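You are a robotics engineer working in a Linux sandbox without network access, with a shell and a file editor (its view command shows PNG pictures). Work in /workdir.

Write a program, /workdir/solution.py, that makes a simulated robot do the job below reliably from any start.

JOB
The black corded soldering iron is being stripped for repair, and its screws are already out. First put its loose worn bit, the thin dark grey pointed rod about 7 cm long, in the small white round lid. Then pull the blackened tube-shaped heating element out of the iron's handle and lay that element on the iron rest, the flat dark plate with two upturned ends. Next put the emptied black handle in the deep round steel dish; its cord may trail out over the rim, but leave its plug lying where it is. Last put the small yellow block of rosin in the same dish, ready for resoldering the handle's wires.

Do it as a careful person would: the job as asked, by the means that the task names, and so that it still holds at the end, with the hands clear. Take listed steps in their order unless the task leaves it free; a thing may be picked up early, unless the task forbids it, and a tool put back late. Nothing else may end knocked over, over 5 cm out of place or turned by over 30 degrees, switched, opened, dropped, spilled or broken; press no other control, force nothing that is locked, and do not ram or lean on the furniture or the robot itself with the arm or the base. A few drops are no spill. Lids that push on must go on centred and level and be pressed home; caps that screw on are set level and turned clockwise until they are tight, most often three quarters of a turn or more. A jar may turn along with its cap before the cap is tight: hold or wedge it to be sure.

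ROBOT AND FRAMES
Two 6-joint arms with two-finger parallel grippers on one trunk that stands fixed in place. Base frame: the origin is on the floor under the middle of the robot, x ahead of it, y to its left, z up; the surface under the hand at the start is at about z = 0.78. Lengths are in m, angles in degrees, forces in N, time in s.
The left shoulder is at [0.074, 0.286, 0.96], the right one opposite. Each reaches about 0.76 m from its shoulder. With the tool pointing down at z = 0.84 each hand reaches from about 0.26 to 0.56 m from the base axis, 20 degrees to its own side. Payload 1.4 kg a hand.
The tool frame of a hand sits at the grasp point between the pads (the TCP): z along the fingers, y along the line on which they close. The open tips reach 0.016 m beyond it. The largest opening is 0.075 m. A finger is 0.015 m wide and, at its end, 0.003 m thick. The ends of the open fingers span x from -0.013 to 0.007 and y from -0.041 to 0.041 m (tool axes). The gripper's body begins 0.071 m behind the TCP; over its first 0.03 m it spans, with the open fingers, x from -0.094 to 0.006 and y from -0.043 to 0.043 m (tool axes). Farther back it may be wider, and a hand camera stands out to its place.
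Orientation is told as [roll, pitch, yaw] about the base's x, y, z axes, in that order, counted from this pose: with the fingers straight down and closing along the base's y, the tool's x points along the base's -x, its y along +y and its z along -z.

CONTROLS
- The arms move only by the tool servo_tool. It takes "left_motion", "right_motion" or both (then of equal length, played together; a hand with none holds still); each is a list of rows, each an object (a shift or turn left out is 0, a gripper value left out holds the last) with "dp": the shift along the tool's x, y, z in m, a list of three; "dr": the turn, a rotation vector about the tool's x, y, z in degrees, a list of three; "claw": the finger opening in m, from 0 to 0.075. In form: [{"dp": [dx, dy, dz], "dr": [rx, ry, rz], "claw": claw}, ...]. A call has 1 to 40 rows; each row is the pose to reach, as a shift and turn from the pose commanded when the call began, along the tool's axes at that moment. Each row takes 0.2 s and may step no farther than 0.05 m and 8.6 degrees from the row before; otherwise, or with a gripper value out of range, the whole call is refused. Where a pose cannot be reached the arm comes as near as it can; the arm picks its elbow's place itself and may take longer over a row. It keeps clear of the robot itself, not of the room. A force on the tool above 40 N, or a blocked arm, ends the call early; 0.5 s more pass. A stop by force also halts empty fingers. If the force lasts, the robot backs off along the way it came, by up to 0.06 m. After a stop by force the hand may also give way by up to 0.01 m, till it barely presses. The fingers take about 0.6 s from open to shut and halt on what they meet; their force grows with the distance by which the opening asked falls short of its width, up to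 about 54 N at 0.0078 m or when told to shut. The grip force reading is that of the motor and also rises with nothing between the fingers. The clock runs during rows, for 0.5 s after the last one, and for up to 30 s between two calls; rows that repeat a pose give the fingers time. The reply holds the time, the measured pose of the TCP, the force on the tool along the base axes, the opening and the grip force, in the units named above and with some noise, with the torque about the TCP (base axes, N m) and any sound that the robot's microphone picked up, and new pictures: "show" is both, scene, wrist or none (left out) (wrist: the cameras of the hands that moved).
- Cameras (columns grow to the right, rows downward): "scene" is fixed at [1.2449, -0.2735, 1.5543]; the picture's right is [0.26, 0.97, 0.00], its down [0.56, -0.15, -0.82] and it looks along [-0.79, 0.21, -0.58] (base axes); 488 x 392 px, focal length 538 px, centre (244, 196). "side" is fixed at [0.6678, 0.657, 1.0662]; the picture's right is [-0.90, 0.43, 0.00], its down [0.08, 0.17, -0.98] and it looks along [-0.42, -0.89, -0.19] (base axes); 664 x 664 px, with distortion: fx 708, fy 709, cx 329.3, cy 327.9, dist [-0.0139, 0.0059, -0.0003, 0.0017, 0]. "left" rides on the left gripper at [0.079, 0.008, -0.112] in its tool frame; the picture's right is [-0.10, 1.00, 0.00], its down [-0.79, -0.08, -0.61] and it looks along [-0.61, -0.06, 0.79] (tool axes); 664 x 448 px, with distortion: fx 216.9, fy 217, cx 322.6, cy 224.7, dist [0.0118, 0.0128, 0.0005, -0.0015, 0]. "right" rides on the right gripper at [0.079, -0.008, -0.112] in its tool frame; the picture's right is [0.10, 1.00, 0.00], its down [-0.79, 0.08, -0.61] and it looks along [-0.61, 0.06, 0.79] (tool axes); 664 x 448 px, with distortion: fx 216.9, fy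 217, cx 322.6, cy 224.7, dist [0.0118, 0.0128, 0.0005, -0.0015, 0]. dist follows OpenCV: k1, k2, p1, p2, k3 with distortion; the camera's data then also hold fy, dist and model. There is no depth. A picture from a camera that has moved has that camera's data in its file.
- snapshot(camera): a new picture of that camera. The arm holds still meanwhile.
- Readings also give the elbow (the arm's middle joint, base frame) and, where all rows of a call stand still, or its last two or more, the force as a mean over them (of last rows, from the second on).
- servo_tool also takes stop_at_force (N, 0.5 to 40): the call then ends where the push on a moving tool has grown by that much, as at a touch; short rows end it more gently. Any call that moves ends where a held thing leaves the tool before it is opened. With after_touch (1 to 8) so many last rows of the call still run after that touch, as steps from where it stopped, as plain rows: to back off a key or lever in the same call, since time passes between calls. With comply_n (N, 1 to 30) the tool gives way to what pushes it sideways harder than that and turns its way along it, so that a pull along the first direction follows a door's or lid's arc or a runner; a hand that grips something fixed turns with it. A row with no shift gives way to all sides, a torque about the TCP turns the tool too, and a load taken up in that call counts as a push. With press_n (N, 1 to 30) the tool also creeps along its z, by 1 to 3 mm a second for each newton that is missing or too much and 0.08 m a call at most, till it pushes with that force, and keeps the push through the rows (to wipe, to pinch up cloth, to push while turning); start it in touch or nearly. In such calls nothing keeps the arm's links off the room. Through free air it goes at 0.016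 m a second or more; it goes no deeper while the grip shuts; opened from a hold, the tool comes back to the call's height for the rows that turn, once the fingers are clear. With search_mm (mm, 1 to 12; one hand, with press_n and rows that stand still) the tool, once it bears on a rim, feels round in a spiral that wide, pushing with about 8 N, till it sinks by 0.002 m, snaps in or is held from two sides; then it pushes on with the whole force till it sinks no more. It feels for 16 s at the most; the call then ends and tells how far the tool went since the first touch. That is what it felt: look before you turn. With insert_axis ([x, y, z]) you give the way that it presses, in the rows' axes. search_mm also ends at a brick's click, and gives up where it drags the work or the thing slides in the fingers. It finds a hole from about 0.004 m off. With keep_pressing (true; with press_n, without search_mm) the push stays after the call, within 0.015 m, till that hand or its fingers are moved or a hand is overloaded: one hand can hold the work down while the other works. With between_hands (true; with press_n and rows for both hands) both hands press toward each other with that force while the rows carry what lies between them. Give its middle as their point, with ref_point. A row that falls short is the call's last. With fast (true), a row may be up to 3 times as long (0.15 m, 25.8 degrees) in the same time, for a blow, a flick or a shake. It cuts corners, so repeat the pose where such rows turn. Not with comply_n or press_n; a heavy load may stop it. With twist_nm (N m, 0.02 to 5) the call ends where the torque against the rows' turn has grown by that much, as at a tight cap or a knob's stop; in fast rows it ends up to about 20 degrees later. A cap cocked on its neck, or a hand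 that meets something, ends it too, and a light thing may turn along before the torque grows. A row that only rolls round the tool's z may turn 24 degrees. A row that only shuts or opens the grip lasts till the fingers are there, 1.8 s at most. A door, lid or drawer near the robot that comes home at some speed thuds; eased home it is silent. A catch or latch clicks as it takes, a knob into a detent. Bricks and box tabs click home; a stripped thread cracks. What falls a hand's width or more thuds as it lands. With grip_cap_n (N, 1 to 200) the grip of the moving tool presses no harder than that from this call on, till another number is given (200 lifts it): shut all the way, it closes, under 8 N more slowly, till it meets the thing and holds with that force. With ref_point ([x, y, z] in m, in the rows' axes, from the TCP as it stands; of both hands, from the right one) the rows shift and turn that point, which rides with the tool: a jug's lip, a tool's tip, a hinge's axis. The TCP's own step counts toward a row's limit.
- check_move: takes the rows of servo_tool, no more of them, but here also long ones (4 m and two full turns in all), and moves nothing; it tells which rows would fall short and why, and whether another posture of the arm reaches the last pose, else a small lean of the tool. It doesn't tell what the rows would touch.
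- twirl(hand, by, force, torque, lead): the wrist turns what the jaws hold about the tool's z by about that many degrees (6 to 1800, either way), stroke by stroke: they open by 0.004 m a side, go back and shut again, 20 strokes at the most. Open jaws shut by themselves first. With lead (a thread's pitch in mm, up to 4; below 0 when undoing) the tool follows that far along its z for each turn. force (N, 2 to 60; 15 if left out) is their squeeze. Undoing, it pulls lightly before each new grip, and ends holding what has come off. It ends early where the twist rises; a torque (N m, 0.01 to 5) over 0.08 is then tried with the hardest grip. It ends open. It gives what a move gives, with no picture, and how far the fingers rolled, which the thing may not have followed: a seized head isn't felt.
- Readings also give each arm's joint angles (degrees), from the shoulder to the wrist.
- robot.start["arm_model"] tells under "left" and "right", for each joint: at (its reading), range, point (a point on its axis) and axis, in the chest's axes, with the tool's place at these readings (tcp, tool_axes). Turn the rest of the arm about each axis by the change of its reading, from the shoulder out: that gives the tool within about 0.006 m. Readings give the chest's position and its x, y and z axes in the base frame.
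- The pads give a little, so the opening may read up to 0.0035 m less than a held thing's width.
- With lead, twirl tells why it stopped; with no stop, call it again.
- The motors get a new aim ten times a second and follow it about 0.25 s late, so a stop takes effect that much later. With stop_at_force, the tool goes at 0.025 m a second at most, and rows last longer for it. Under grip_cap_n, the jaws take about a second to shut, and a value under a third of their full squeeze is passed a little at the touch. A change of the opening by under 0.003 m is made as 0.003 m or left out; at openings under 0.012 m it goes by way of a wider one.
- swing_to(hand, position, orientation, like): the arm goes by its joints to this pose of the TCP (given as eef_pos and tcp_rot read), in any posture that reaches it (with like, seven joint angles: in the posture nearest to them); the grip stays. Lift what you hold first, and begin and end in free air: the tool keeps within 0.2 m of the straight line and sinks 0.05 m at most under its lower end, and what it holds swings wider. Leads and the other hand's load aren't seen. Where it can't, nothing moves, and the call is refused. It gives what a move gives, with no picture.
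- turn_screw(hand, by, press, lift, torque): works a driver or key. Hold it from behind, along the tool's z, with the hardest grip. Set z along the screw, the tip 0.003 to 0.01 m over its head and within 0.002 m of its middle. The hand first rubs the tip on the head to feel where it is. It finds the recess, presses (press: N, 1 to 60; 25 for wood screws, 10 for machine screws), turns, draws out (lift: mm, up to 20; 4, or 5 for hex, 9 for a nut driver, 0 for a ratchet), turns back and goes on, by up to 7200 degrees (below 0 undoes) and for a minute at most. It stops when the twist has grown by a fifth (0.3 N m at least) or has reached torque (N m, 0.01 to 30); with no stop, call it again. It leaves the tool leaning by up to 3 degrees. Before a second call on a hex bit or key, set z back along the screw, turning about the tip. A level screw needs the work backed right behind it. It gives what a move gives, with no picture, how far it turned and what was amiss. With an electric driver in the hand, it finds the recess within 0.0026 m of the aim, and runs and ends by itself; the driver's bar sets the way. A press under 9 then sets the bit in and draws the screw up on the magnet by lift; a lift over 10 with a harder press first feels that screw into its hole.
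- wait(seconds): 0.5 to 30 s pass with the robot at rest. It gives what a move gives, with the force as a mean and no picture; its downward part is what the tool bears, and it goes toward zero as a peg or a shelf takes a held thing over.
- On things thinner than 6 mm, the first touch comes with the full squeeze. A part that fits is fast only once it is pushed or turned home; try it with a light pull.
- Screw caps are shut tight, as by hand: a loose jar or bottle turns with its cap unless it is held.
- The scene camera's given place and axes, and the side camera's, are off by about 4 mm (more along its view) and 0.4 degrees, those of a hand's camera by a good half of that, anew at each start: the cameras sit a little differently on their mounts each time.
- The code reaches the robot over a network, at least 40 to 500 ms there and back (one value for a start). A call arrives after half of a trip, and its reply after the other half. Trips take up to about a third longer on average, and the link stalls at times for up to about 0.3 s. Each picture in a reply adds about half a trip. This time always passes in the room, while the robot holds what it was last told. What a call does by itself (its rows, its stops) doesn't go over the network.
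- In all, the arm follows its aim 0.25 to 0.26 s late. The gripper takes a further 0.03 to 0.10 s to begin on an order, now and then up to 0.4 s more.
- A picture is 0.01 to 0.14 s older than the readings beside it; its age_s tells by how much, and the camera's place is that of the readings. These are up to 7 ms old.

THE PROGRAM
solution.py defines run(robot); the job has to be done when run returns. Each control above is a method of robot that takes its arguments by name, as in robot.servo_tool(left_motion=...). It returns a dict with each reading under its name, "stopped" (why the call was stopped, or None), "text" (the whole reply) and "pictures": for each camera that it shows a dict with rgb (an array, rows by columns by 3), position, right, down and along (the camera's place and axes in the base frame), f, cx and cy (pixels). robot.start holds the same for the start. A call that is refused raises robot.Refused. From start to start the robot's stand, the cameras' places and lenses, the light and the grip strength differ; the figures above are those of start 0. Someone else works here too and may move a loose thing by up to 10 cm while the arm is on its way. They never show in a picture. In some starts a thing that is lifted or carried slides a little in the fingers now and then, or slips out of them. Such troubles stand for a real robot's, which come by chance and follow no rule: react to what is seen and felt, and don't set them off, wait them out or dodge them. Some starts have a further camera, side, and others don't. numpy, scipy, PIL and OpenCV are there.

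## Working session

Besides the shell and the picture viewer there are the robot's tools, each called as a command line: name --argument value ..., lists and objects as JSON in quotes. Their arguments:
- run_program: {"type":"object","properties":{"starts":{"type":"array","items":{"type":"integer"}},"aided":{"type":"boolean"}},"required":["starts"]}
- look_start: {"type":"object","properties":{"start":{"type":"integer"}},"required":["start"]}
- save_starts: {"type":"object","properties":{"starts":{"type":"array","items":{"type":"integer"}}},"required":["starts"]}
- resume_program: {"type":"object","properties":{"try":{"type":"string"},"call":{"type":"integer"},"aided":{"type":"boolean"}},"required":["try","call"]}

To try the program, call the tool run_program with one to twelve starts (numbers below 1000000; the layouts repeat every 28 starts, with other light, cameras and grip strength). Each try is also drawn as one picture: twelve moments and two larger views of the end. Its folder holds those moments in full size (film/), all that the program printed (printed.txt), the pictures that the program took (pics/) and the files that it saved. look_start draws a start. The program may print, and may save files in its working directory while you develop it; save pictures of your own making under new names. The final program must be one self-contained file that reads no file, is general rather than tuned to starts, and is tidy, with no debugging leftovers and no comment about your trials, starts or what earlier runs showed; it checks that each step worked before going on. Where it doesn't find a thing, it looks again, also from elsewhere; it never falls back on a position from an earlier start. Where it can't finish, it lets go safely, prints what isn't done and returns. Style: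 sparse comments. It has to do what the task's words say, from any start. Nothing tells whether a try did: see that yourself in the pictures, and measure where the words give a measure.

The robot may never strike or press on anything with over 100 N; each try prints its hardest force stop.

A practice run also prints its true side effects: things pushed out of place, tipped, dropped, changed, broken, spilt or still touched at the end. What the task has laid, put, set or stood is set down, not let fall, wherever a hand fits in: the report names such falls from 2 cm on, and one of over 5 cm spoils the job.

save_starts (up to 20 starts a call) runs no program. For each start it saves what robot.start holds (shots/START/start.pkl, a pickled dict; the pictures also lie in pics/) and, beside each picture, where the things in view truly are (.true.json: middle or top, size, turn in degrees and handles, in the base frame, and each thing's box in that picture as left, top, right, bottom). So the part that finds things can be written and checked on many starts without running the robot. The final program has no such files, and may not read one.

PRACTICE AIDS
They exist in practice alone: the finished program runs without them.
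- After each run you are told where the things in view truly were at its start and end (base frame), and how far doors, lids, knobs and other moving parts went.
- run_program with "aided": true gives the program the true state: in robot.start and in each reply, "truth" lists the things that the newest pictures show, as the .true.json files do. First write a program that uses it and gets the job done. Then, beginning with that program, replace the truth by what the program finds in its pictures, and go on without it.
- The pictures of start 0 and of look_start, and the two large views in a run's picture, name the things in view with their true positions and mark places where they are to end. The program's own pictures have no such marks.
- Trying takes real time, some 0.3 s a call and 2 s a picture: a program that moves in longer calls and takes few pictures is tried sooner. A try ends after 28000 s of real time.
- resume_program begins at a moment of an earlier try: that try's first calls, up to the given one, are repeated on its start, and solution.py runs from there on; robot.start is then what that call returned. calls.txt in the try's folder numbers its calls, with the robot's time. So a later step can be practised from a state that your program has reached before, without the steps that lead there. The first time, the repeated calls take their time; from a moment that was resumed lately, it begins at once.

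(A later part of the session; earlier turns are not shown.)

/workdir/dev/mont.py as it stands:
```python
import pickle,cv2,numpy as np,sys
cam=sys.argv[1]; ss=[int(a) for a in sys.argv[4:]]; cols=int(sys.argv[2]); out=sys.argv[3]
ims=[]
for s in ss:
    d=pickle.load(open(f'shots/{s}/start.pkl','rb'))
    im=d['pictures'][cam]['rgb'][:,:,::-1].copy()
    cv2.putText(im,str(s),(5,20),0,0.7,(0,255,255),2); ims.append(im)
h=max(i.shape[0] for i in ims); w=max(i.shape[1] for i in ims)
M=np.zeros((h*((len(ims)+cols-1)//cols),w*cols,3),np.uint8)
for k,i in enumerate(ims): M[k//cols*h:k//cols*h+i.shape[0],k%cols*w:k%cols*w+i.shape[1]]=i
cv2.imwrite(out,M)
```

View /workdir/dev/m1.png

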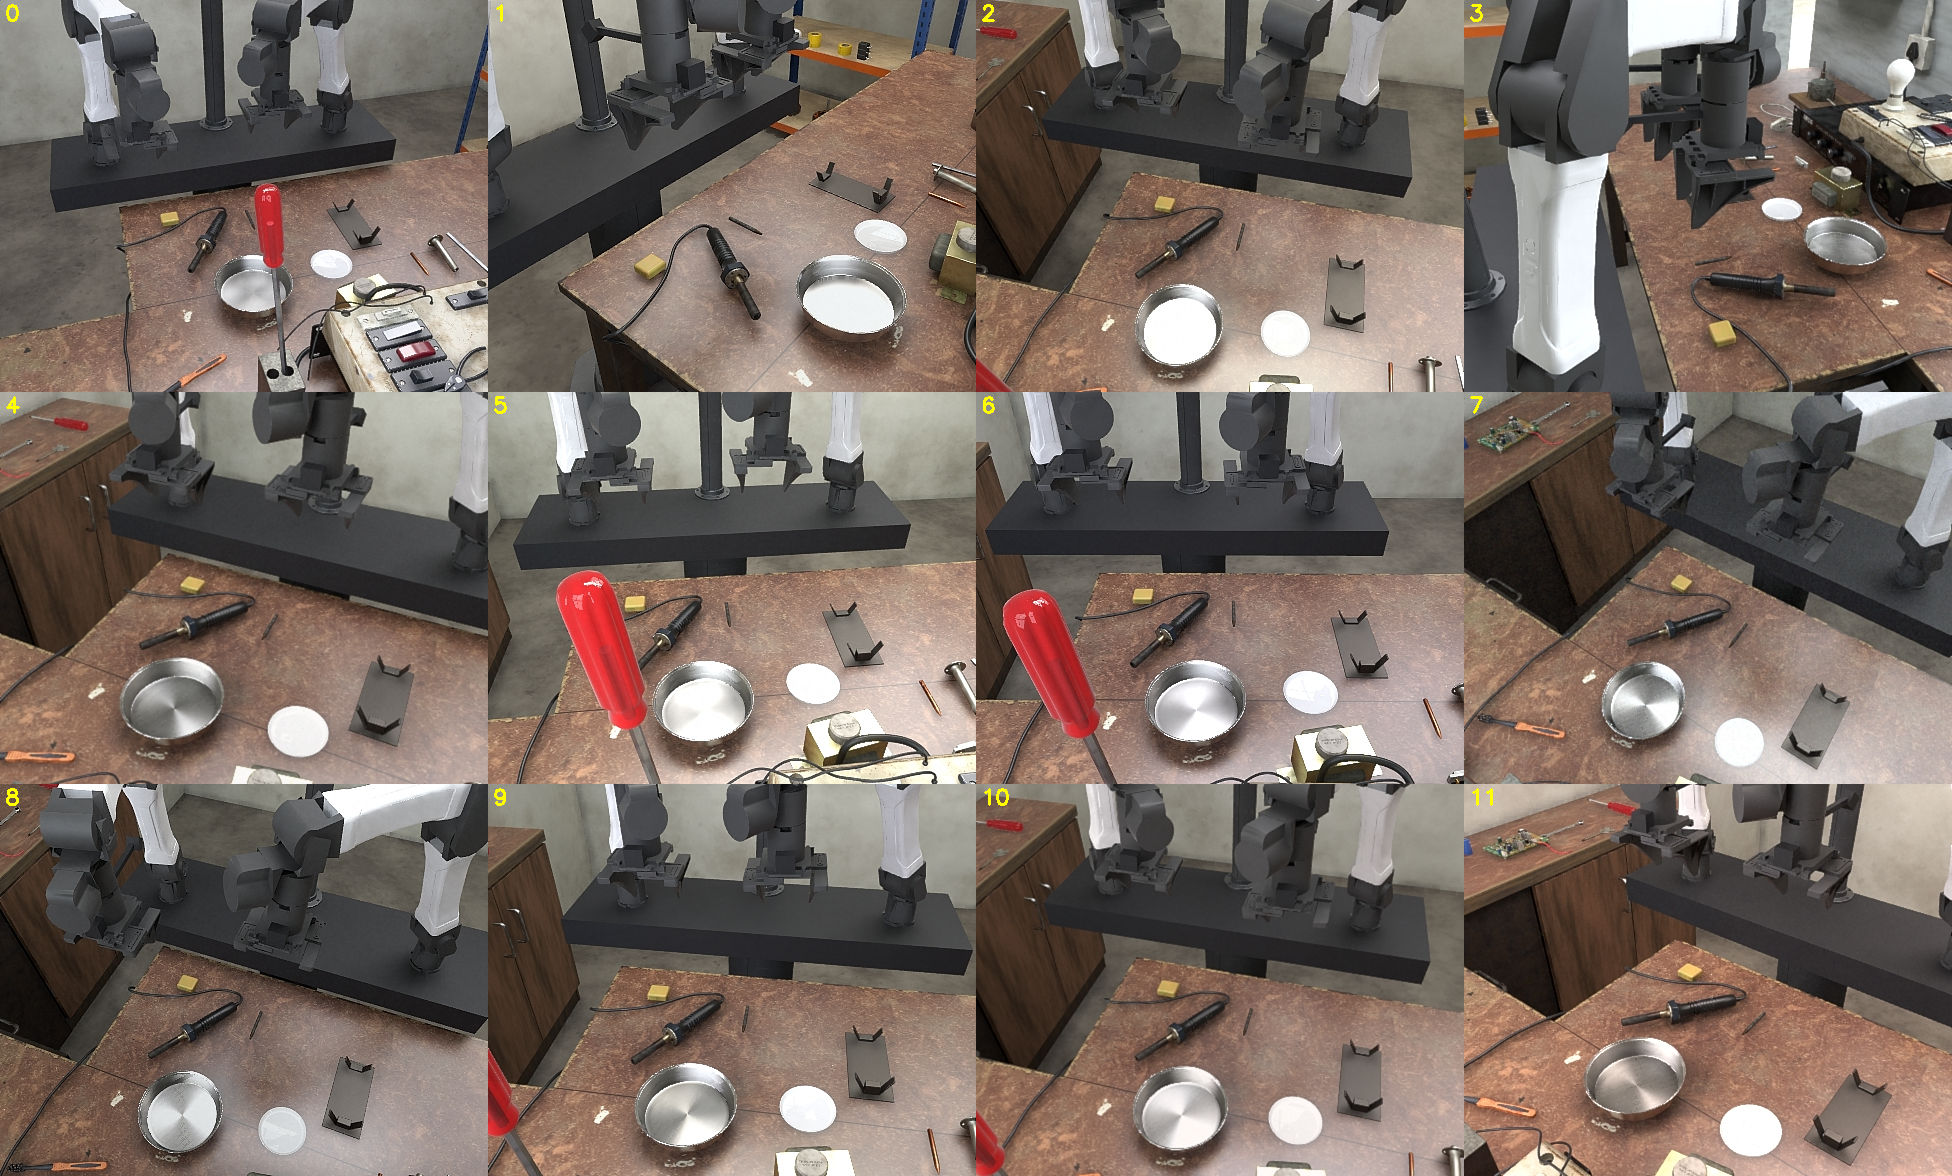

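```bash
cd /workdir; cat > dev/summ2.py <<'E'
import json,glob,pickle,numpy as np
for s in range(40):
    T={}
    for f in glob.glob(f'shots/{s}/pics/*.true.json'):
        for t in json.load(open(f))['things']: T[t['name']]=t
    d=pickle.load(open(f'shots/{s}/start.pkl','rb'))
    b=np.array(T['steel parts dish']['centre'])
    print(s,b, [ (np.round(np.array(T[n]['centre'])-b,3)[:2].tolist(),T[n]['yaw']) for n in ['old soldering bit','soldering iron','block of rosin','soldering iron rest']],d['left_eef_pos'][:2],d['right_eef_pos'][:2],d['pictures']['side']['position'].round(2), d['pictures']['scene']['rgb'].shape[:2],d['pictures']['left']['rgb'].shape[:2],d['pictures']['left']['f'])
T={}
for s in range(0,40,4):
    for f in glob.glob(f'shots/{s}/pics/*.true.json'):
        for t in json.load(open(f))['things']: T[t['name']]=t
for n,t in T.items(): print(t)
E
python3 dev/summ2.py
```

```text
0 [ 0.53  -0.06   0.801] [([-0.234, 0.06], -90.0), ([-0.205, -0.031], 58.0), ([-0.28, -0.12], -90.0), ([-0.15, 0.28], -90.0)] [0.27, 0.0456] [0.3196, -0.2313] [0.67 0.66 1.07] (392, 488) (448, 664) 216.9
1 [ 0.58  -0.06   0.801] [([-0.234, 0.06], -90.0), ([-0.205, -0.031], 58.0), ([-0.28, -0.12], -90.0), ([-0.15, 0.28], -90.0)] [0.2597, 0.0812] [0.297, -0.149] [-0.2  -0.94  1.35] (392, 488) (448, 664) 216.9
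2 [0.58  0.04  0.801] [([-0.234, 0.06], -90.0), ([-0.205, -0.031], 58.0), ([-0.28, -0.12], -90.0), ([-0.15, 0.28], -90.0)] [0.2974, 0.1508] [0.2531, -0.1015] [0.32 0.86 1.16] (392, 488) (448, 664) 216.9
3 [ 0.58  -0.01   0.801] [([-0.234, 0.06], -90.0), ([-0.205, -0.031], 58.0), ([-0.28, -0.12], -90.0), ([-0.15, 0.28], -90.0)] [0.2561, 0.0964] [0.2581, -0.0915] [0.44 0.76 1.27] (392, 488) (448, 664) 216.9
4 [ 0.53  -0.06   0.801] [([-0.234, 0.06], -90.0), ([-0.205, -0.031], 58.0), ([-0.28, -0.12], -90.0), ([-0.15, 0.28], -90.0)] [0.2625, 0.0701] [0.2887, -0.1658] [0.42 0.73 1.19] (392, 488) (448, 664) 216.9
5 [ 0.58  -0.06   0.801] [([-0.234, 0.06], -90.0), ([-0.205, -0.031], 58.0), ([-0.28, -0.12], -90.0), ([-0.15, 0.28], -90.0)] [0.2589, 0.0826] [0.2835, -0.1747] [0.85 0.59 1.1 ] (392, 488) (448, 664) 216.9
6 [0.58  0.04  0.801] [([-0.234, 0.06], -90.0), ([-0.205, -0.031], 58.0), ([-0.28, -0.12], -90.0), ([-0.15, 0.28], -90.0)] [0.3037, 0.1362] [0.3049, -0.133] [ 0.61 -0.67  1.18] (392, 488) (448, 664) 216.9
7 [ 0.58  -0.01   0.801] [([-0.234, 0.06], -90.0), ([-0.205, -0.031], 58.0), ([-0.28, -0.12], -90.0), ([-0.15, 0.28], -90.0)] [0.2514, 0.1077] [0.2927, -0.1573] [ 0.02 -0.67  1.16] (392, 488) (448, 664) 216.9
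8 [ 0.53  -0.06   0.801] [([-0.234, 0.06], -90.0), ([-0.205, -0.031], 58.0), ([-0.28, -0.12], -90.0), ([-0.15, 0.28], -90.0)] [0.2667, 0.0517] [0.3229, -0.2266] [0.59 0.65 1.23] (392, 488) (448, 664) 216.9
9 [ 0.58  -0.06   0.801] [([-0.234, 0.06], -90.0), ([-0.205, -0.031], 58.0), ([-0.28, -0.12], -90.0), ([-0.15, 0.28], -90.0)] [0.2683, 0.046] [0.2903, -0.1659] [ 0.08 -0.71  1.23] (392, 488) (448, 664) 216.9
10 [0.58  0.04  0.801] [([-0.234, 0.06], -90.0), ([-0.205, -0.031], 58.0), ([-0.28, -0.12], -90.0), ([-0.15, 0.28], -90.0)] [0.2979, 0.1496] [0.2529, -0.1051] [ 0.04 -0.62  1.24] (392, 488) (448, 664) 216.9
11 [ 0.58  -0.01   0.801] [([-0.234, 0.06], -90.0), ([-0.205, -0.031], 58.0), ([-0.28, -0.12], -90.0), ([-0.15, 0.28], -90.0)] [0.2616, 0.0782] [0.3008, -0.153] [ 1.08 -0.25  1.12] (392, 488) (448, 664) 216.9
12 [ 0.53  -0.06   0.801] [([-0.234, 0.06], -90.0), ([-0.205, -0.031], 58.0), ([-0.28, -0.12], -90.0), ([-0.15, 0.28], -90.0)] [0.2687, 0.043] [0.2965, -0.151] [0.85 0.54 1.1 ] (392, 488) (448, 664) 216.9
13 [ 0.58  -0.06   0.801] [([-0.234, 0.06], -90.0), ([-0.205, -0.031], 58.0), ([-0.28, -0.12], -90.0), ([-0.15, 0.28], -90.0)] [0.2832, 0.4304] [0.2815, -0.1804] [-0.17  1.2   1.16] (392, 488) (448, 664) 216.9
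14 [0.58  0.04  0.801] [([-0.234, 0.06], -90.0), ([-0.205, -0.031], 58.0), ([-0.28, -0.12], -90.0), ([-0.15, 0.28], -90.0)] [0.2931, 0.1576] [0.2657, -0.0602] [0.36 0.86 1.18] (392, 488) (448, 664) 216.9
15 [ 0.58  -0.01   0.801] [([-0.234, 0.06], -90.0), ([-0.205, -0.031], 58.0), ([-0.28, -0.12], -90.0), ([-0.15, 0.28], -90.0)] [0.2666, 0.4552] [0.2935, -0.1564] [ 1.15 -0.17  1.1 ] (392, 488) (448, 664) 216.9
16 [ 0.53  -0.06   0.801] [([-0.234, 0.06], -90.0), ([-0.205, -0.031], 58.0), ([-0.28, -0.12], -90.0), ([-0.15, 0.28], -90.0)] [0.2597, 0.0871] [0.2757, -0.1877] [ 0.72 -0.68  1.13] (392, 488) (448, 664) 216.9
17 [ 0.58  -0.06   0.801] [([-0.234, 0.06], -90.0), ([-0.205, -0.031], 58.0), ([-0.28, -0.12], -90.0), ([-0.15, 0.28], -90.0)] [0.2617, 0.0742] [0.2767, -0.1863] [0.9  0.55 1.09] (392, 488) (448, 664) 216.9
18 [0.58  0.04  0.801] [([-0.234, 0.06], -90.0), ([-0.205, -0.031], 58.0), ([-0.28, -0.12], -90.0), ([-0.15, 0.28], -90.0)] [0.2783, 0.1838] [0.2624, -0.0746] [ 0.99 -0.36  1.2 ] (392, 488) (448, 664) 216.9
19 [ 0.58  -0.01   0.801] [([-0.234, 0.06], -90.0), ([-0.205, -0.031], 58.0), ([-0.28, -0.12], -90.0), ([-0.15, 0.28], -90.0)] [0.2597, 0.0868] [0.2524, -0.107] [ 0.1  -0.68  1.23] (392, 488) (448, 664) 216.9
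20 [ 0.53  -0.06   0.801] [([-0.234, 0.06], -90.0), ([-0.205, -0.031], 58.0), ([-0.28, -0.12], -90.0), ([-0.15, 0.28], -90.0)] [0.2615, 0.0811] [0.2972, -0.1511] [ 0.13 -0.75  1.22] (392, 488) (448, 664) 216.9
21 [ 0.58  -0.06   0.801] [([-0.234, 0.06], -90.0), ([-0.205, -0.031], 58.0), ([-0.28, -0.12], -90.0), ([-0.15, 0.28], -90.0)] [0.2685, 0.0497] [0.2859, -0.1684] [ 0.44 -0.75  1.27] (392, 488) (448, 664) 216.9
22 [0.58  0.04  0.801] [([-0.234, 0.06], -90.0), ([-0.205, -0.031], 58.0), ([-0.28, -0.12], -90.0), ([-0.15, 0.28], -90.0)] [0.2872, 0.1661] [0.2535, -0.1034] [ 1.29 -0.43  1.42] (392, 488) (448, 664) 216.9
23 [ 0.58  -0.01   0.801] [([-0.234, 0.06], -90.0), ([-0.205, -0.031], 58.0), ([-0.28, -0.12], -90.0), ([-0.15, 0.28], -90.0)] [0.2546, 0.0968] [0.3063, -0.1319] [ 1.06 -0.76  1.39] (392, 488) (448, 664) 216.9
24 [ 0.53  -0.06   0.801] [([-0.234, 0.06], -90.0), ([-0.205, -0.031], 58.0), ([-0.28, -0.12], -90.0), ([-0.15, 0.28], -90.0)] [0.2581, 0.0871] [0.2768, -0.1856] [ 1.01 -0.23  1.26] (392, 488) (448, 664) 216.9
25 [ 0.58  -0.06   0.801] [([-0.234, 0.06], -90.0), ([-0.205, -0.031], 58.0), ([-0.28, -0.12], -90.0), ([-0.15, 0.28], -90.0)] [0.2635, 0.0761] [0.3022, -0.1483] [0.99 0.37 1.23] (392, 488) (448, 664) 216.9
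26 [0.58  0.04  0.801] [([-0.234, 0.06], -90.0), ([-0.205, -0.031], 58.0), ([-0.28, -0.12], -90.0), ([-0.15, 0.28], -90.0)] [0.2952, 0.1574] [0.2587, -0.0878] [0.14 0.84 1.15] (392, 488) (448, 664) 216.9
27 [ 0.58  -0.01   0.801] [([-0.234, 0.06], -90.0), ([-0.205, -0.031], 58.0), ([-0.28, -0.12], -90.0), ([-0.15, 0.28], -90.0)] [0.2586, 0.0898] [0.3052, -0.1326] [0.67 0.75 1.1 ] (392, 488) (448, 664) 216.9
28 [ 0.53  -0.06   0.801] [([-0.234, 0.06], -90.0), ([-0.205, -0.031], 58.0), ([-0.28, -0.12], -90.0), ([-0.15, 0.28], -90.0)] [0.27, 0.045] [0.2913, -0.1613] [0.46 0.69 1.27] (392, 488) (448, 664) 216.9
29 [ 0.58  -0.06   0.801] [([-0.234, 0.06], -90.0), ([-0.205, -0.031], 58.0), ([-0.28, -0.12], -90.0), ([-0.15, 0.28], -90.0)] [0.2689, 0.0435] [0.3021, -0.149] [ 1.1  -0.25  1.11] (392, 488) (448, 664) 216.9
30 [0.58  0.04  0.801] [([-0.234, 0.06], -90.0), ([-0.205, -0.031], 58.0), ([-0.28, -0.12], -90.0), ([-0.15, 0.28], -90.0)] [0.2778, 0.1836] [0.2659, -0.064] [1.13 0.16 1.17] (392, 488) (448, 664) 216.9
31 [ 0.58  -0.01   0.801] [([-0.234, 0.06], -90.0), ([-0.205, -0.031], 58.0), ([-0.28, -0.12], -90.0), ([-0.15, 0.28], -90.0)] [0.261, 0.0752] [0.2575, -0.093] [0.36 0.81 1.15] (392, 488) (448, 664) 216.9
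32 [ 0.53  -0.06   0.801] [([-0.234, 0.06], -90.0), ([-0.205, -0.031], 58.0), ([-0.28, -0.12], -90.0), ([-0.15, 0.28], -90.0)] [0.2637, 0.0649] [0.2938, -0.157] [ 0.79 -0.61  1.18] (392, 488) (448, 664) 216.9
33 [ 0.58  -0.06   0.801] [([-0.234, 0.06], -90.0), ([-0.205, -0.031], 58.0), ([-0.28, -0.12], -90.0), ([-0.15, 0.28], -90.0)] [0.2689, 0.0523] [0.3423, -0.2503] [0.89 0.5  1.15] (392, 488) (448, 664) 216.9
34 [0.58  0.04  0.801] [([-0.234, 0.06], -90.0), ([-0.205, -0.031], 58.0), ([-0.28, -0.12], -90.0), ([-0.15, 0.28], -90.0)] [0.2765, 0.1842] [0.261, -0.0856] [ 0.88 -0.53  1.07] (392, 488) (448, 664) 216.9
35 [ 0.58  -0.01   0.801] [([-0.234, 0.06], -90.0), ([-0.205, -0.031], 58.0), ([-0.28, -0.12], -90.0), ([-0.15, 0.28], -90.0)] [0.2527, 0.1023] [0.3048, -0.137] [ 0.65 -0.64  1.27] (392, 488) (448, 664) 216.9
36 [ 0.53  -0.06   0.801] [([-0.234, 0.06], -90.0), ([-0.205, -0.031], 58.0), ([-0.28, -0.12], -90.0), ([-0.15, 0.28], -90.0)] [0.2651, 0.0601] [0.2764, -0.1877] [-0.04 -0.7   1.18] (392, 488) (448, 664) 216.9
37 [ 0.58  -0.06   0.801] [([-0.234, 0.06], -90.0), ([-0.205, -0.031], 58.0), ([-0.28, -0.12], -90.0), ([-0.15, 0.28], -90.0)] [0.2686, 0.0524] [0.2813, -0.1783] [-0.02 -0.71  1.11] (392, 488) (448, 664) 216.9
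38 [0.58  0.04  0.801] [([-0.234, 0.06], -90.0), ([-0.205, -0.031], 58.0), ([-0.28, -0.12], -90.0), ([-0.15, 0.28], -90.0)] [0.296, 0.1516] [0.3077, -0.1286] [ 1.04 -0.26  1.21] (392, 488) (448, 664) 216.9
39 [ 0.58  -0.01   0.801] [([-0.234, 0.06], -90.0), ([-0.205, -0.031], 58.0), ([-0.28, -0.12], -90.0), ([-0.15, 0.28], -90.0)] [0.2973, 0.1493] [0.2569, -0.0949] [0.99 0.46 1.16] (392, 488) (448, 664) 216.9
{'name': 'old soldering bit', 'centre': [0.296, 0.0, 0.783], 'size': [0.007, 0.007, 0.072], 'yaw': -90.0, 'tilt': 90, 'foot_top_z': [0.779, 0.788], 'box': [299, 110, 308, 159]}
{'name': 'cloudy tub lid', 'centre': [0.49, 0.12, 0.785], 'size': [0.086, 0.084, 0.01], 'yaw': -90.0, 'tilt': 0, 'foot_top_z': [0.78, 0.79], 'box': [354, 211, 383, 243]}
{'name': 'soldering iron', 'centre': [0.325, -0.091, 0.796], 'size': [0.045, 0.039, 0.125], 'yaw': 58.0, 'tilt': 86, 'foot_top_z': [0.773, 0.82], 'box': [228, 115, 269, 200]}
{'name': 'steel parts dish', 'centre': [0.53, -0.06, 0.801], 'size': [0.15, 0.146, 0.042], 'yaw': -90.0, 'tilt': 0, 'foot_top_z': [0.78, 0.822], 'box': [268, 223, 325, 275]}
{'name': 'block of rosin', 'centre': [0.25, -0.18, 0.788], 'size': [0.04, 0.035, 0.016], 'yaw': -90.0, 'tilt': 0, 'foot_top_z': [0.78, 0.796], 'box': [151, 96, 193, 126]}
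{'name': 'iron heating element', 'centre': [0.411, -0.144, 0.803], 'size': [0.036, 0.036, 0.093], 'yaw': 58.0, 'tilt': 86, 'foot_top_z': [0.782, 0.823], 'box': [227, 196, 242, 226]}
{'name': 'soldering iron cord', 'centre': [0.418, -0.249, 0.773], 'corners': [[0.76, -0.289, 0.8], [0.251, -0.05, 0.791], [0.283, -0.298, 0.75], [0.73, -0.302, 0.796]], 'top_z': 0.801, 'box': [117, 87, 267, 265]}
{'name': 'soldering iron rest', 'centre': [0.38, 0.22, 0.8], 'size': [0.07, 0.15, 0.039], 'yaw': -90.0, 'tilt': 0, 'foot_top_z': [0.78, 0.819], 'box': [410, 130, 481, 222]}
{'name': 'fan capacitor', 'centre': [0.626, 0.121, 0.849], 'size': [0.041, 0.041, 0.018], 'yaw': -90.0, 'tilt': 0, 'foot_top_z': [0.84, 0.858], 'box': [365, 282, 384, 298]}
{'name': 'mains transformer', 'centre': [0.62, 0.127, 0.81], 'size': [0.143, 0.085, 0.06], 'yaw': -79.0, 'tilt': 0, 'foot_top_z': [0.78, 0.84], 'box': [344, 255, 391, 293]}
{'name': 'new pointed soldering bit', 'centre': [0.536, 0.3, 0.783], 'size': [0.007, 0.007, 0.072], 'yaw': -90.0, 'tilt': 90, 'foot_top_z': [0.779, 0.788], 'box': [453, 227, 467, 251]}
{'name': 'old toothbrush', 'centre': [0.686, -0.224, 0.787], 'size': [0.17, 0.014, 0.014], 'yaw': -68.0, 'tilt': 0, 'foot_top_z': [0.779, 0.794]}
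{'name': 'spare heating element', 'centre': [0.528, 0.359, 0.793], 'size': [0.036, 0.036, 0.093], 'yaw': 60.0, 'tilt': 97, 'foot_top_z': [0.766, 0.82], 'box': [457, 237, 484, 266]}
```

```bash
cd /workdir; python3 dev/mont.py side 3 dev/m1.png 1 2 3 4 5 6
```

```text
(no output)
```

View /workdir/dev/m1.png

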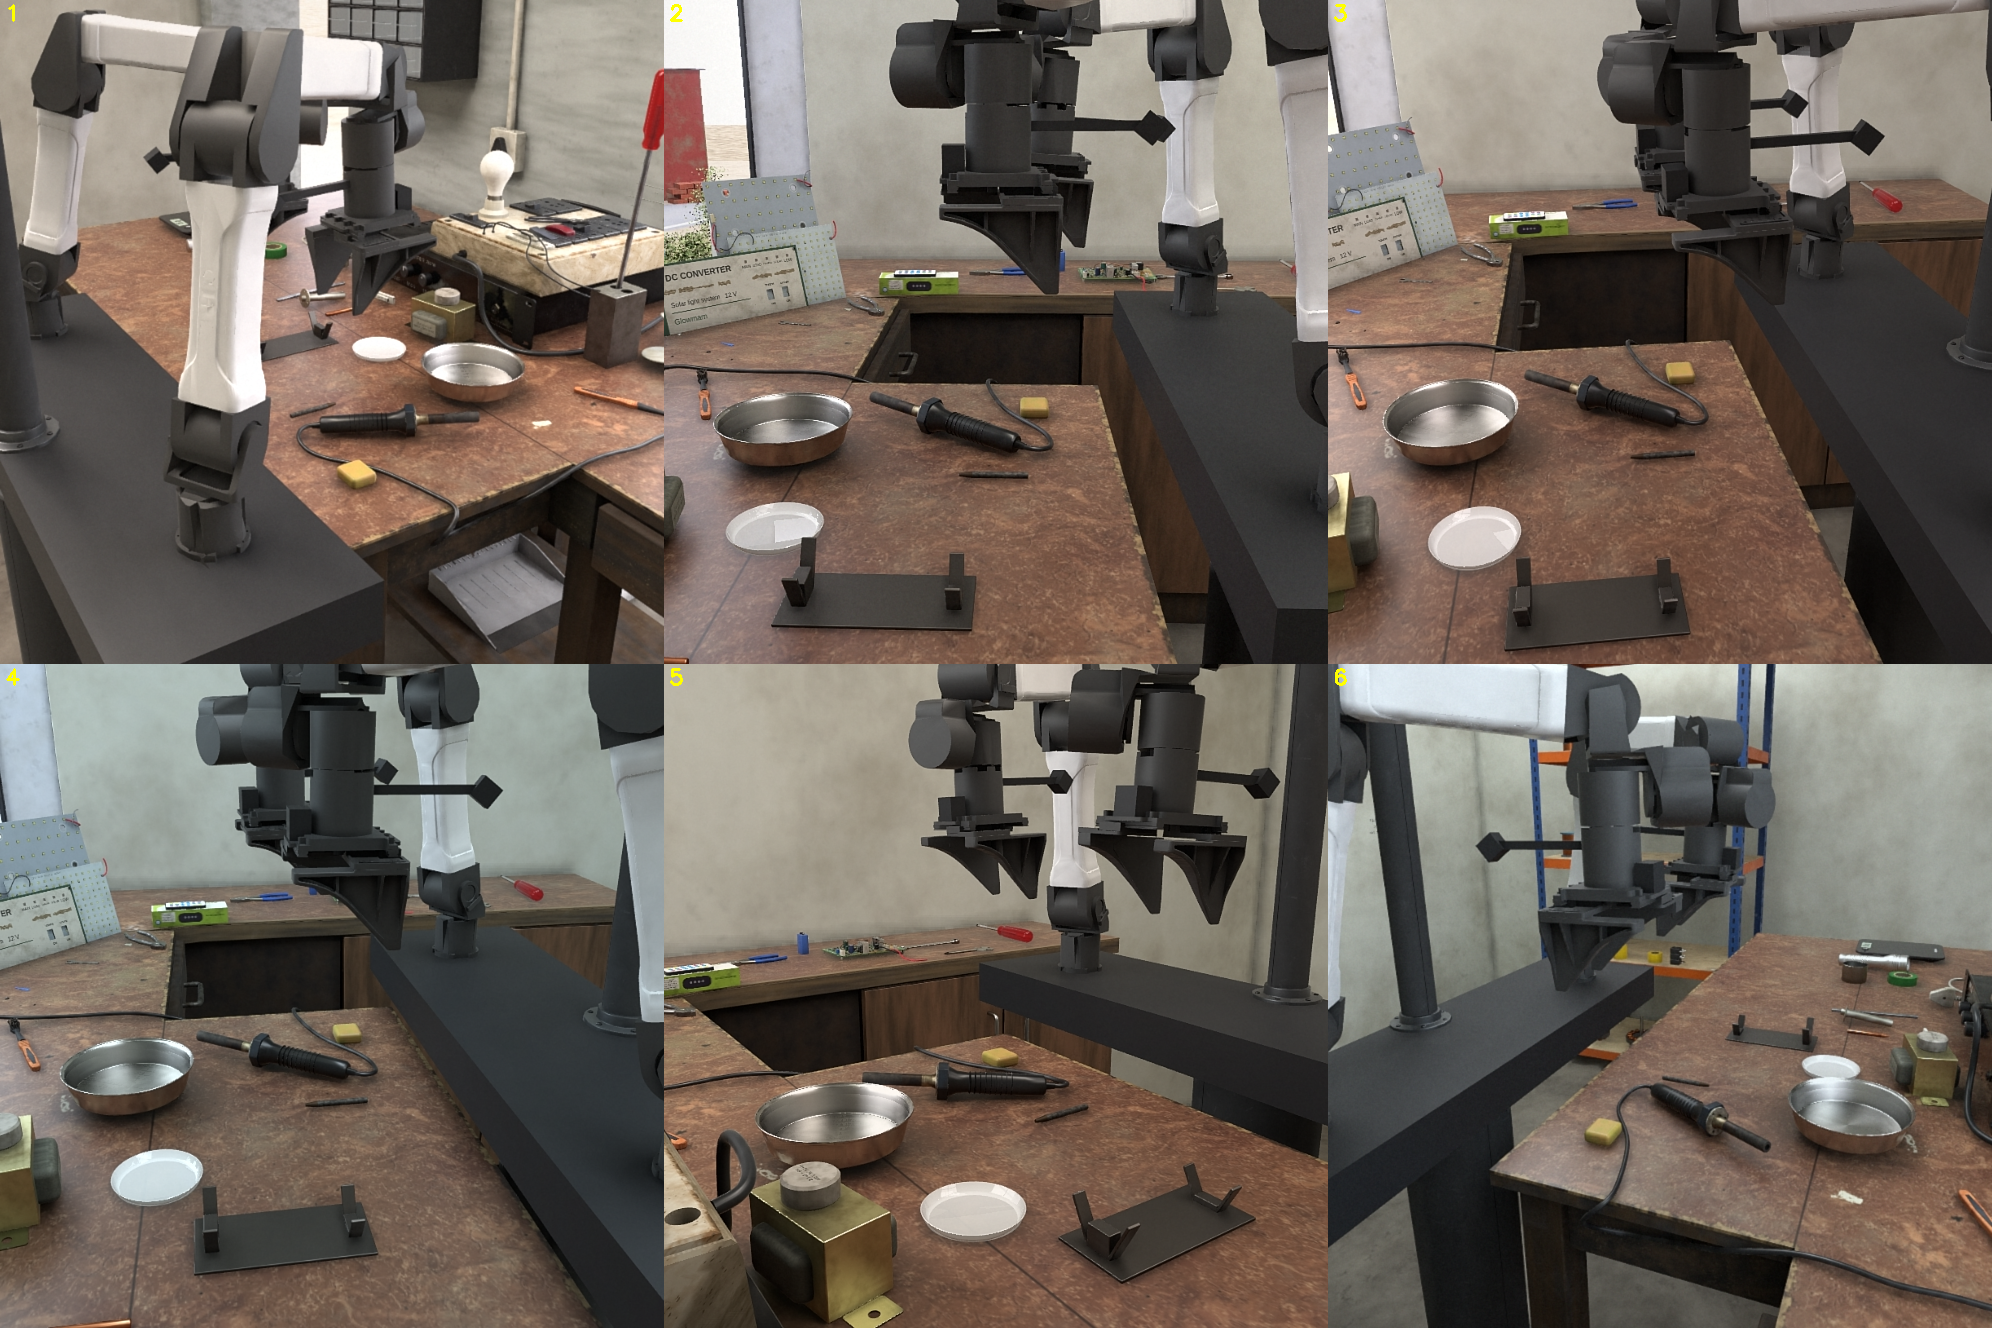

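```bash
cd /workdir; cat > dev/zoom.py <<'E'
import pickle,cv2,numpy as np,sys,json
name=sys.argv[1].split(','); out=sys.argv[2]; pad=int(sys.argv[3])
ims=[]
for s in range(40):
  for cam in ['side']:
    T={t['name']:t for t in json.load(open(f'shots/{s}/pics/000_{cam}.true.json'))['things']}
    if not all(n in T and 'box' in T[n] for n in name): continue
    B=np.array([T[n]['box'] for n in name]); b=[B[:,0].min(),B[:,1].min(),B[:,2].max(),B[:,3].max()]
    ims.append((max(b[2]-b[0],b[3]-b[1]),s,cam,b))
ims.sort(reverse=True)
o=[]
for _,s,cam,b in ims[:9]:
    im=cv2.imread(f'shots/{s}/pics/000_{cam}.png')
    c=im[max(0,b[1]-pad):b[3]+pad,max(0,b[0]-pad):b[2]+pad]
    k=min(640/c.shape[1],420/c.shape[0]); c=cv2.resize(c,None,fx=k,fy=k,interpolation=cv2.INTER_CUBIC)
    c=(255*(c/255.)**0.7).astype(np.uint8)
    t=np.zeros((420,640,3),np.uint8); t[:c.shape[0],:c.shape[1]]=c[:420,:640]; cv2.putText(t,str(s),(5,20),0,0.7,(0,255,255),2); o.append(t)
cv2.imwrite(out,np.vstack([np.hstack(o[i:i+3]) for i in (0,3,6)]))
E
python3 dev/zoom.py "soldering iron,iron heating element" dev/m1.png 15;  python3 dev/zoom.py "soldering iron rest" dev/m2.png 10
```

```text
(no output)
```

View /workdir/dev/m1.png

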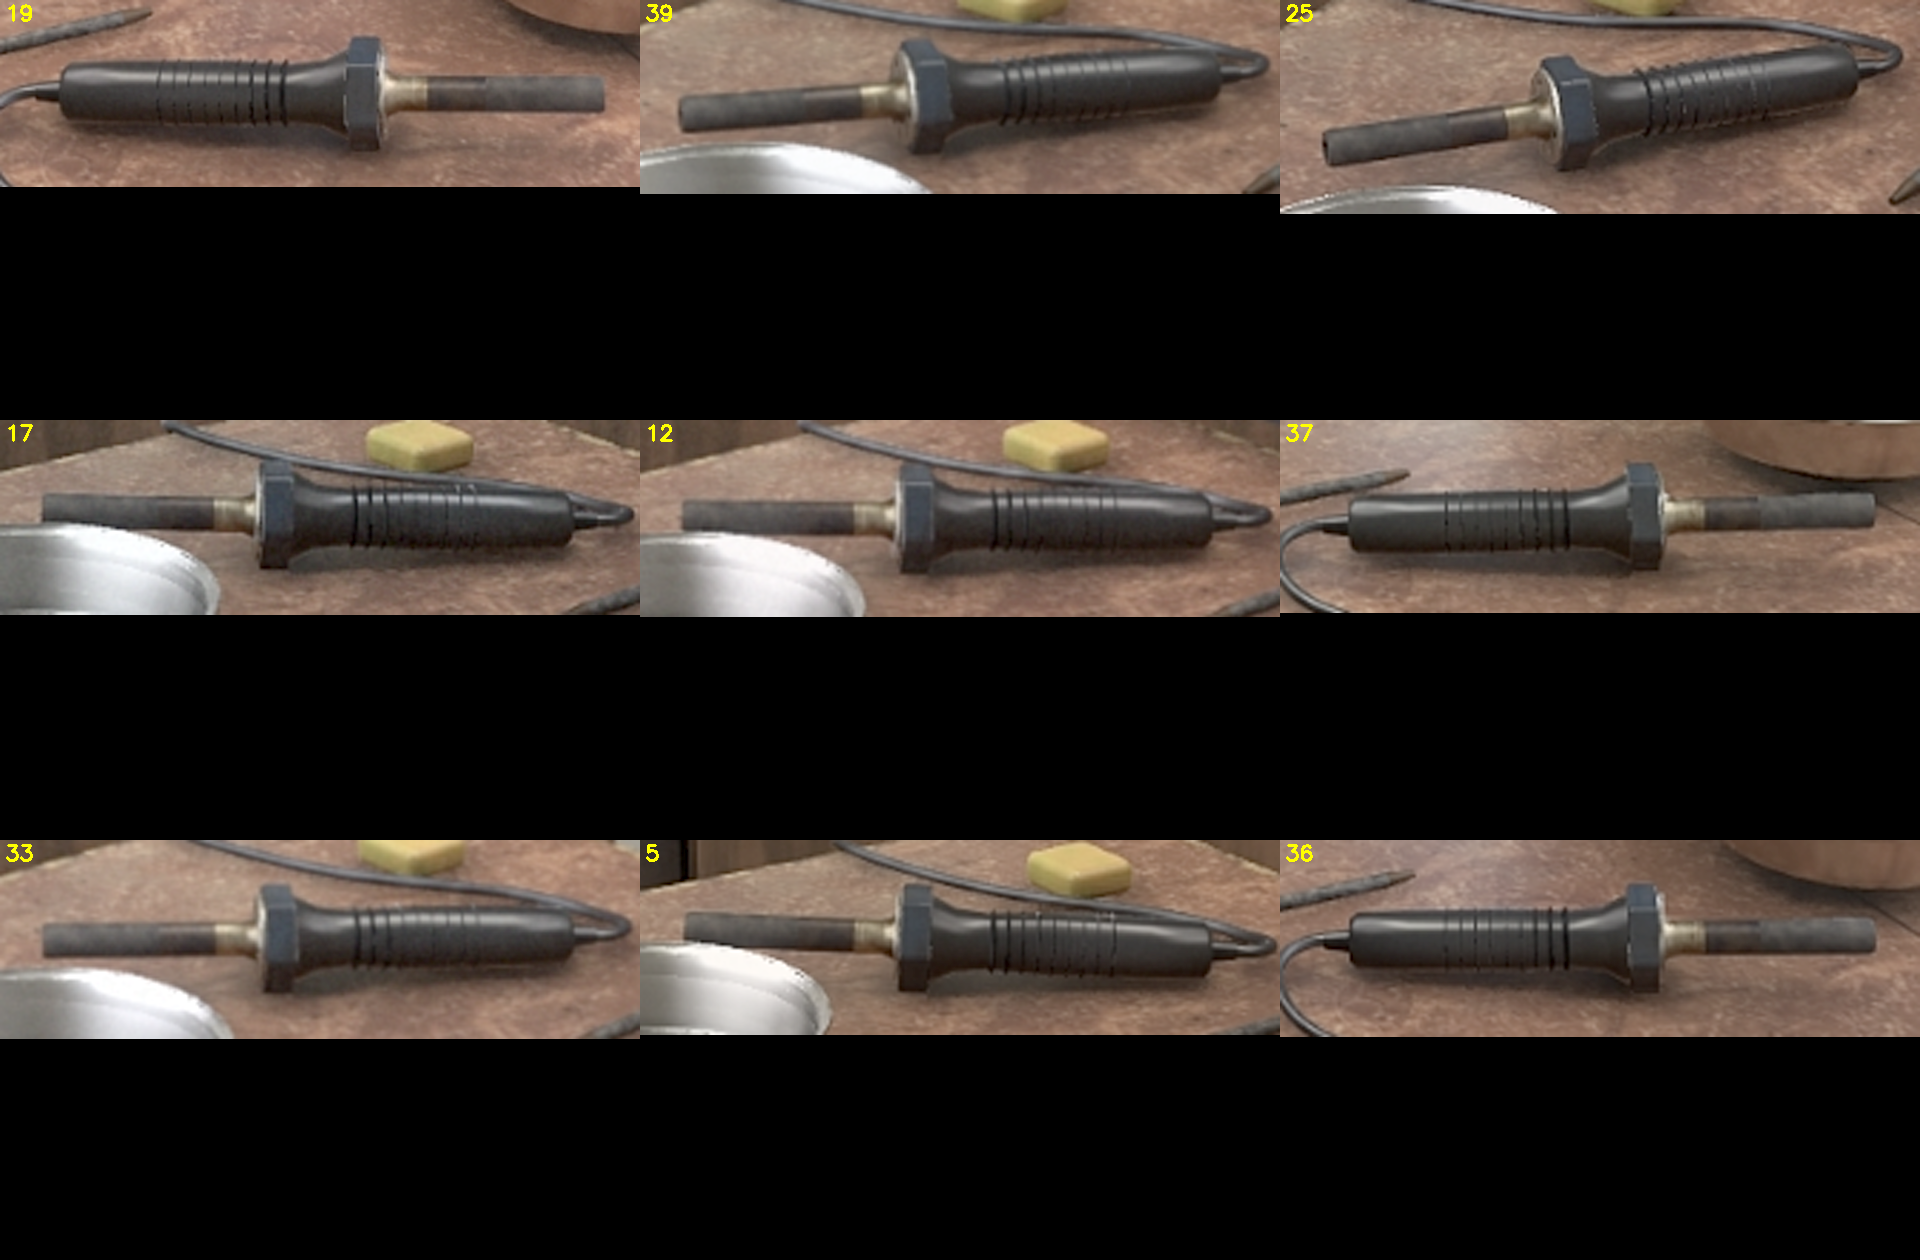

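View /workdir/dev/m2.png

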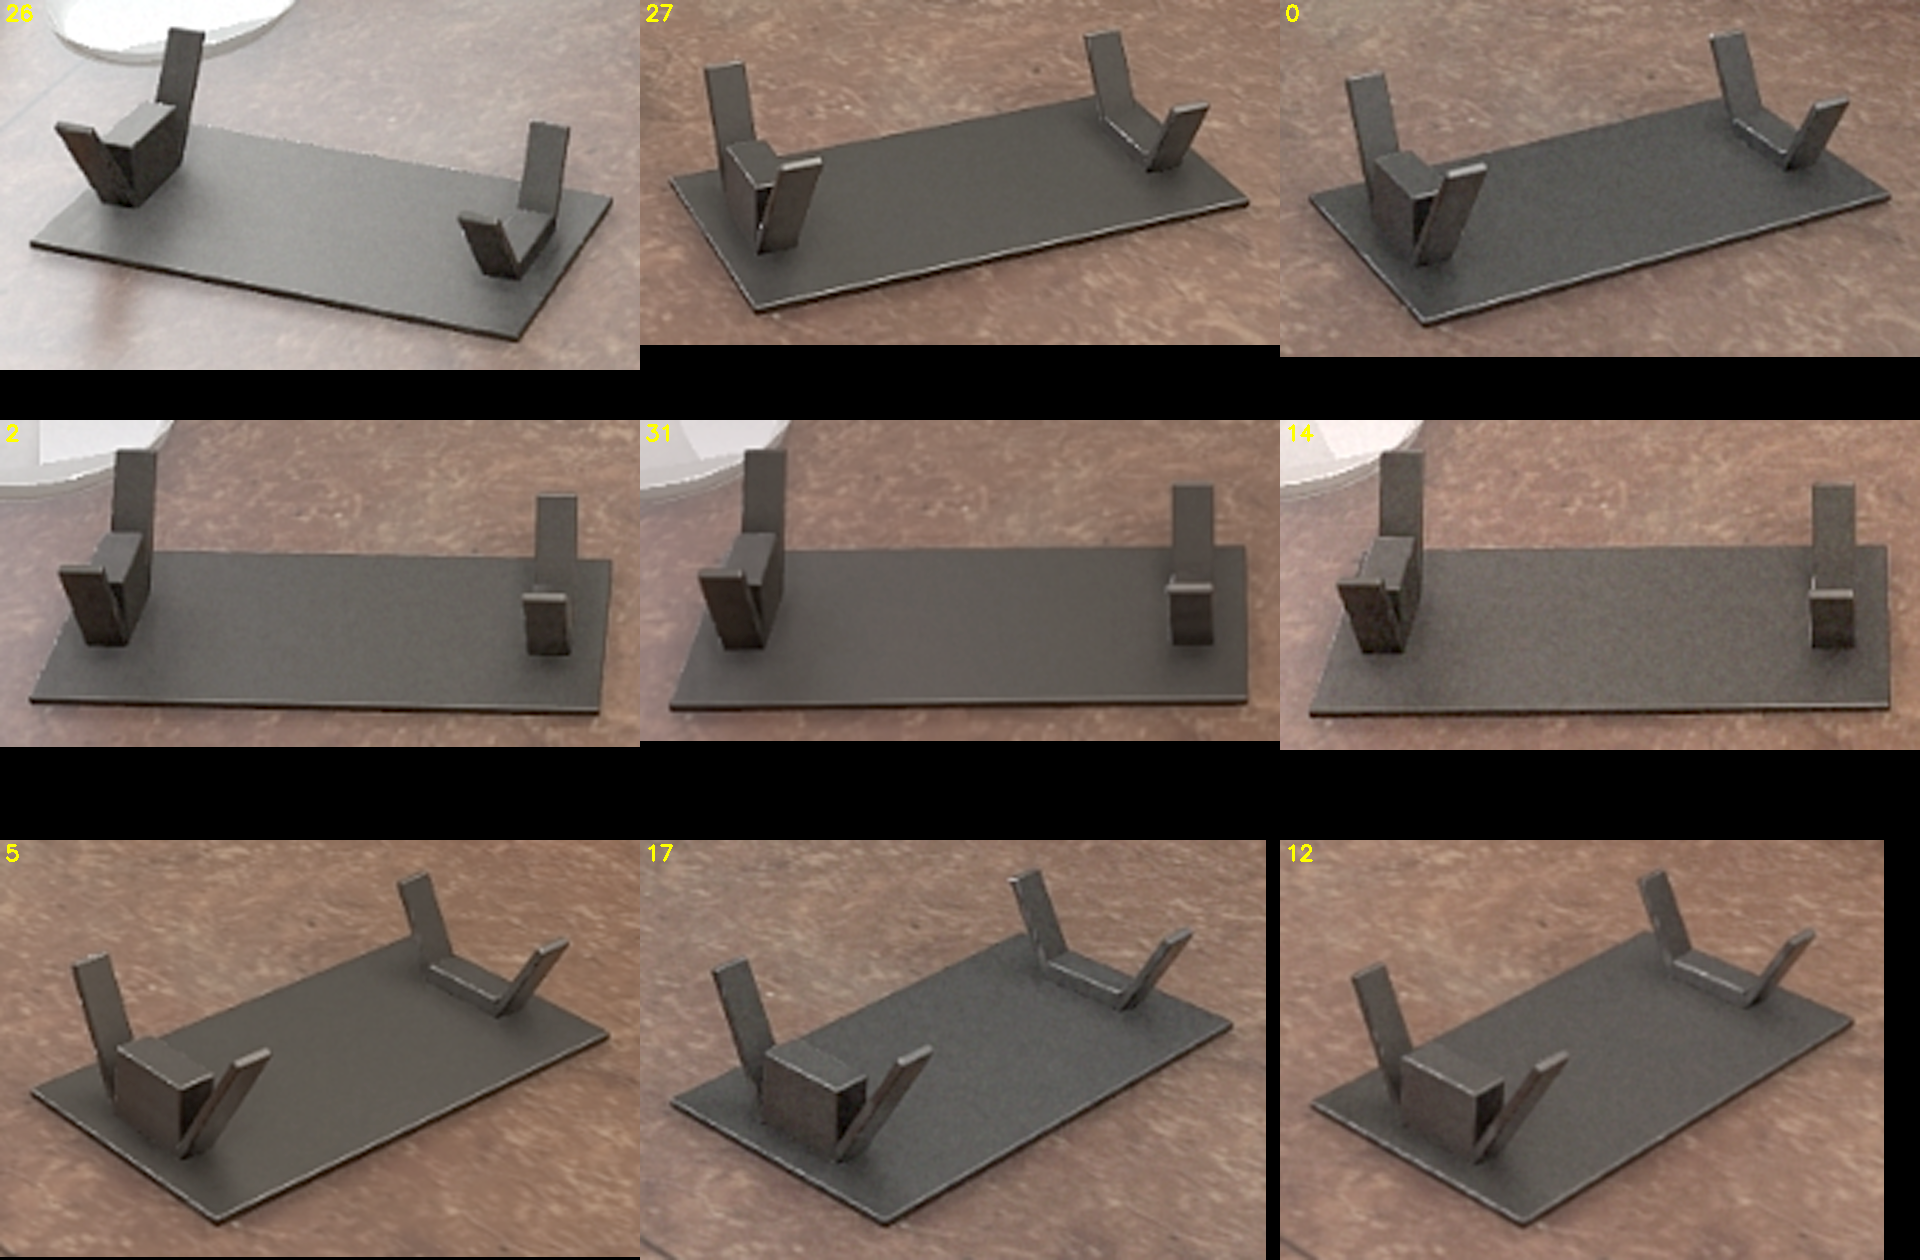

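```bash
cd /workdir; cat > solution.py <<'E'
import pickle
import numpy as np
from scipy.spatial.transform import Rotation as Rot
R0=np.diag([-1.,1,-1])
LOG=[]
def rot(rpy): return Rot.from_euler('xyz',rpy,degrees=True).as_matrix()@R0
def run(robot):
    st={'r':robot.start}
    LOG.append(('start',None,dict(robot.start)))
    def pose(h):
        r=st['r']; return np.array(r[h+'_eef_pos']),rot(r[h+'_tcp_rot'])
    def go(h,p,R,show=None,claw=None,**kw):
        p0,Ra=pose(h)
        dp=Ra.T@(np.array(p)-p0); dr=np.degrees(Rot.from_matrix(Ra.T@R).as_rotvec())
        n=int(max(1,np.ceil(np.linalg.norm(dp)/0.025),np.ceil(np.linalg.norm(dr)/6)))
        rows=[{'dp':list(dp*(i+1)/n),'dr':list(dr*(i+1)/n)} for i in range(n)]
        if claw is not None:
            for w in rows: w['claw']=claw
        a={h+'_motion':rows}
        if show: a['show']=show
        r=robot.servo_tool(**a,**kw); st['r']=r
        LOG.append(('go',(h,np.array(p),R,a),dict(r)))
        p1,R1=pose(h)
        print(h,np.round(p,3),'err mm',np.round((p1-p)*1000,1),'deg',np.round(np.degrees(Rot.from_matrix(R1@R.T).as_rotvec()),2),r[h+'_contact_force'],r['stopped'],r['time_s'])
        return r
    try:
        print(robot.check_move(left_motion=[{'dp':[-0.5,0,0.1]}])['text'])
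        r=go('left',[0.33,0.15,0.95],rot([0,0,0]),show='both'); print(r['text']); print(r.keys())
        for h,p,e in [('left',[0.33,0.15,0.95],[0,0,0]),('left',[0.33,0.15,0.95],[0,0,0]),('left',[0.33,0.2,1.0],[0,25,0]),('left',[0.33,0.1,0.9],[0,0,0]),('left',[0.30,0.02,0.86],[0,0,0]),('left',[0.30,0.02,0.86],[0,0,0]),
                      ('left',[0.33,0.1,0.9],[0,0,-60]),('left',[0.45,0.12,0.87],[0,-20,-20]),('left',[0.35,0.22,0.87],[0,-20,0]),('left',[0.3,0.35,1.0],[0,0,0]),
                      ('right',[0.33,-0.15,1.0],[0,25,0]),('right',[0.31,-0.1,0.9],[0,0,-32]),('right',[0.31,-0.1,0.87],[0,-25,-32]),('right',[0.31,-0.1,0.92],[0,-25,40]),('right',[0.31,-0.1,0.92],[0,-25,90]),('right',[0.5,-0.06,0.92],[0,-25,30]),('right',[0.25,-0.18,0.87],[0,0,0])]:
            go(h,p,rot(e)); go(h,p,rot(e)); go(h,p,rot(e),show='wrist')
        r=robot.snapshot(camera='scene'); print(r['text'],r.keys()); LOG.append(('snap',None,dict(r)))
        r=robot.snapshot(camera='side'); LOG.append(('snap',None,dict(r)))
        r=go('right',[0.25,-0.18,0.87],rot([0,0,0]),claw=0.03,show='wrist'); print(r['text'])
        r=go('right',[0.25,-0.18,0.87],rot([0,0,0]),claw=0.0,show='wrist'); print(r['text'])
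        r=robot.wait(seconds=1); print(r['text'])
        r=robot.snapshot(camera='right'); LOG.append(('snap',None,dict(r)))
    finally:
        pickle.dump(LOG,open('log.pkl','wb'))
E
```

```text
(no output)
```

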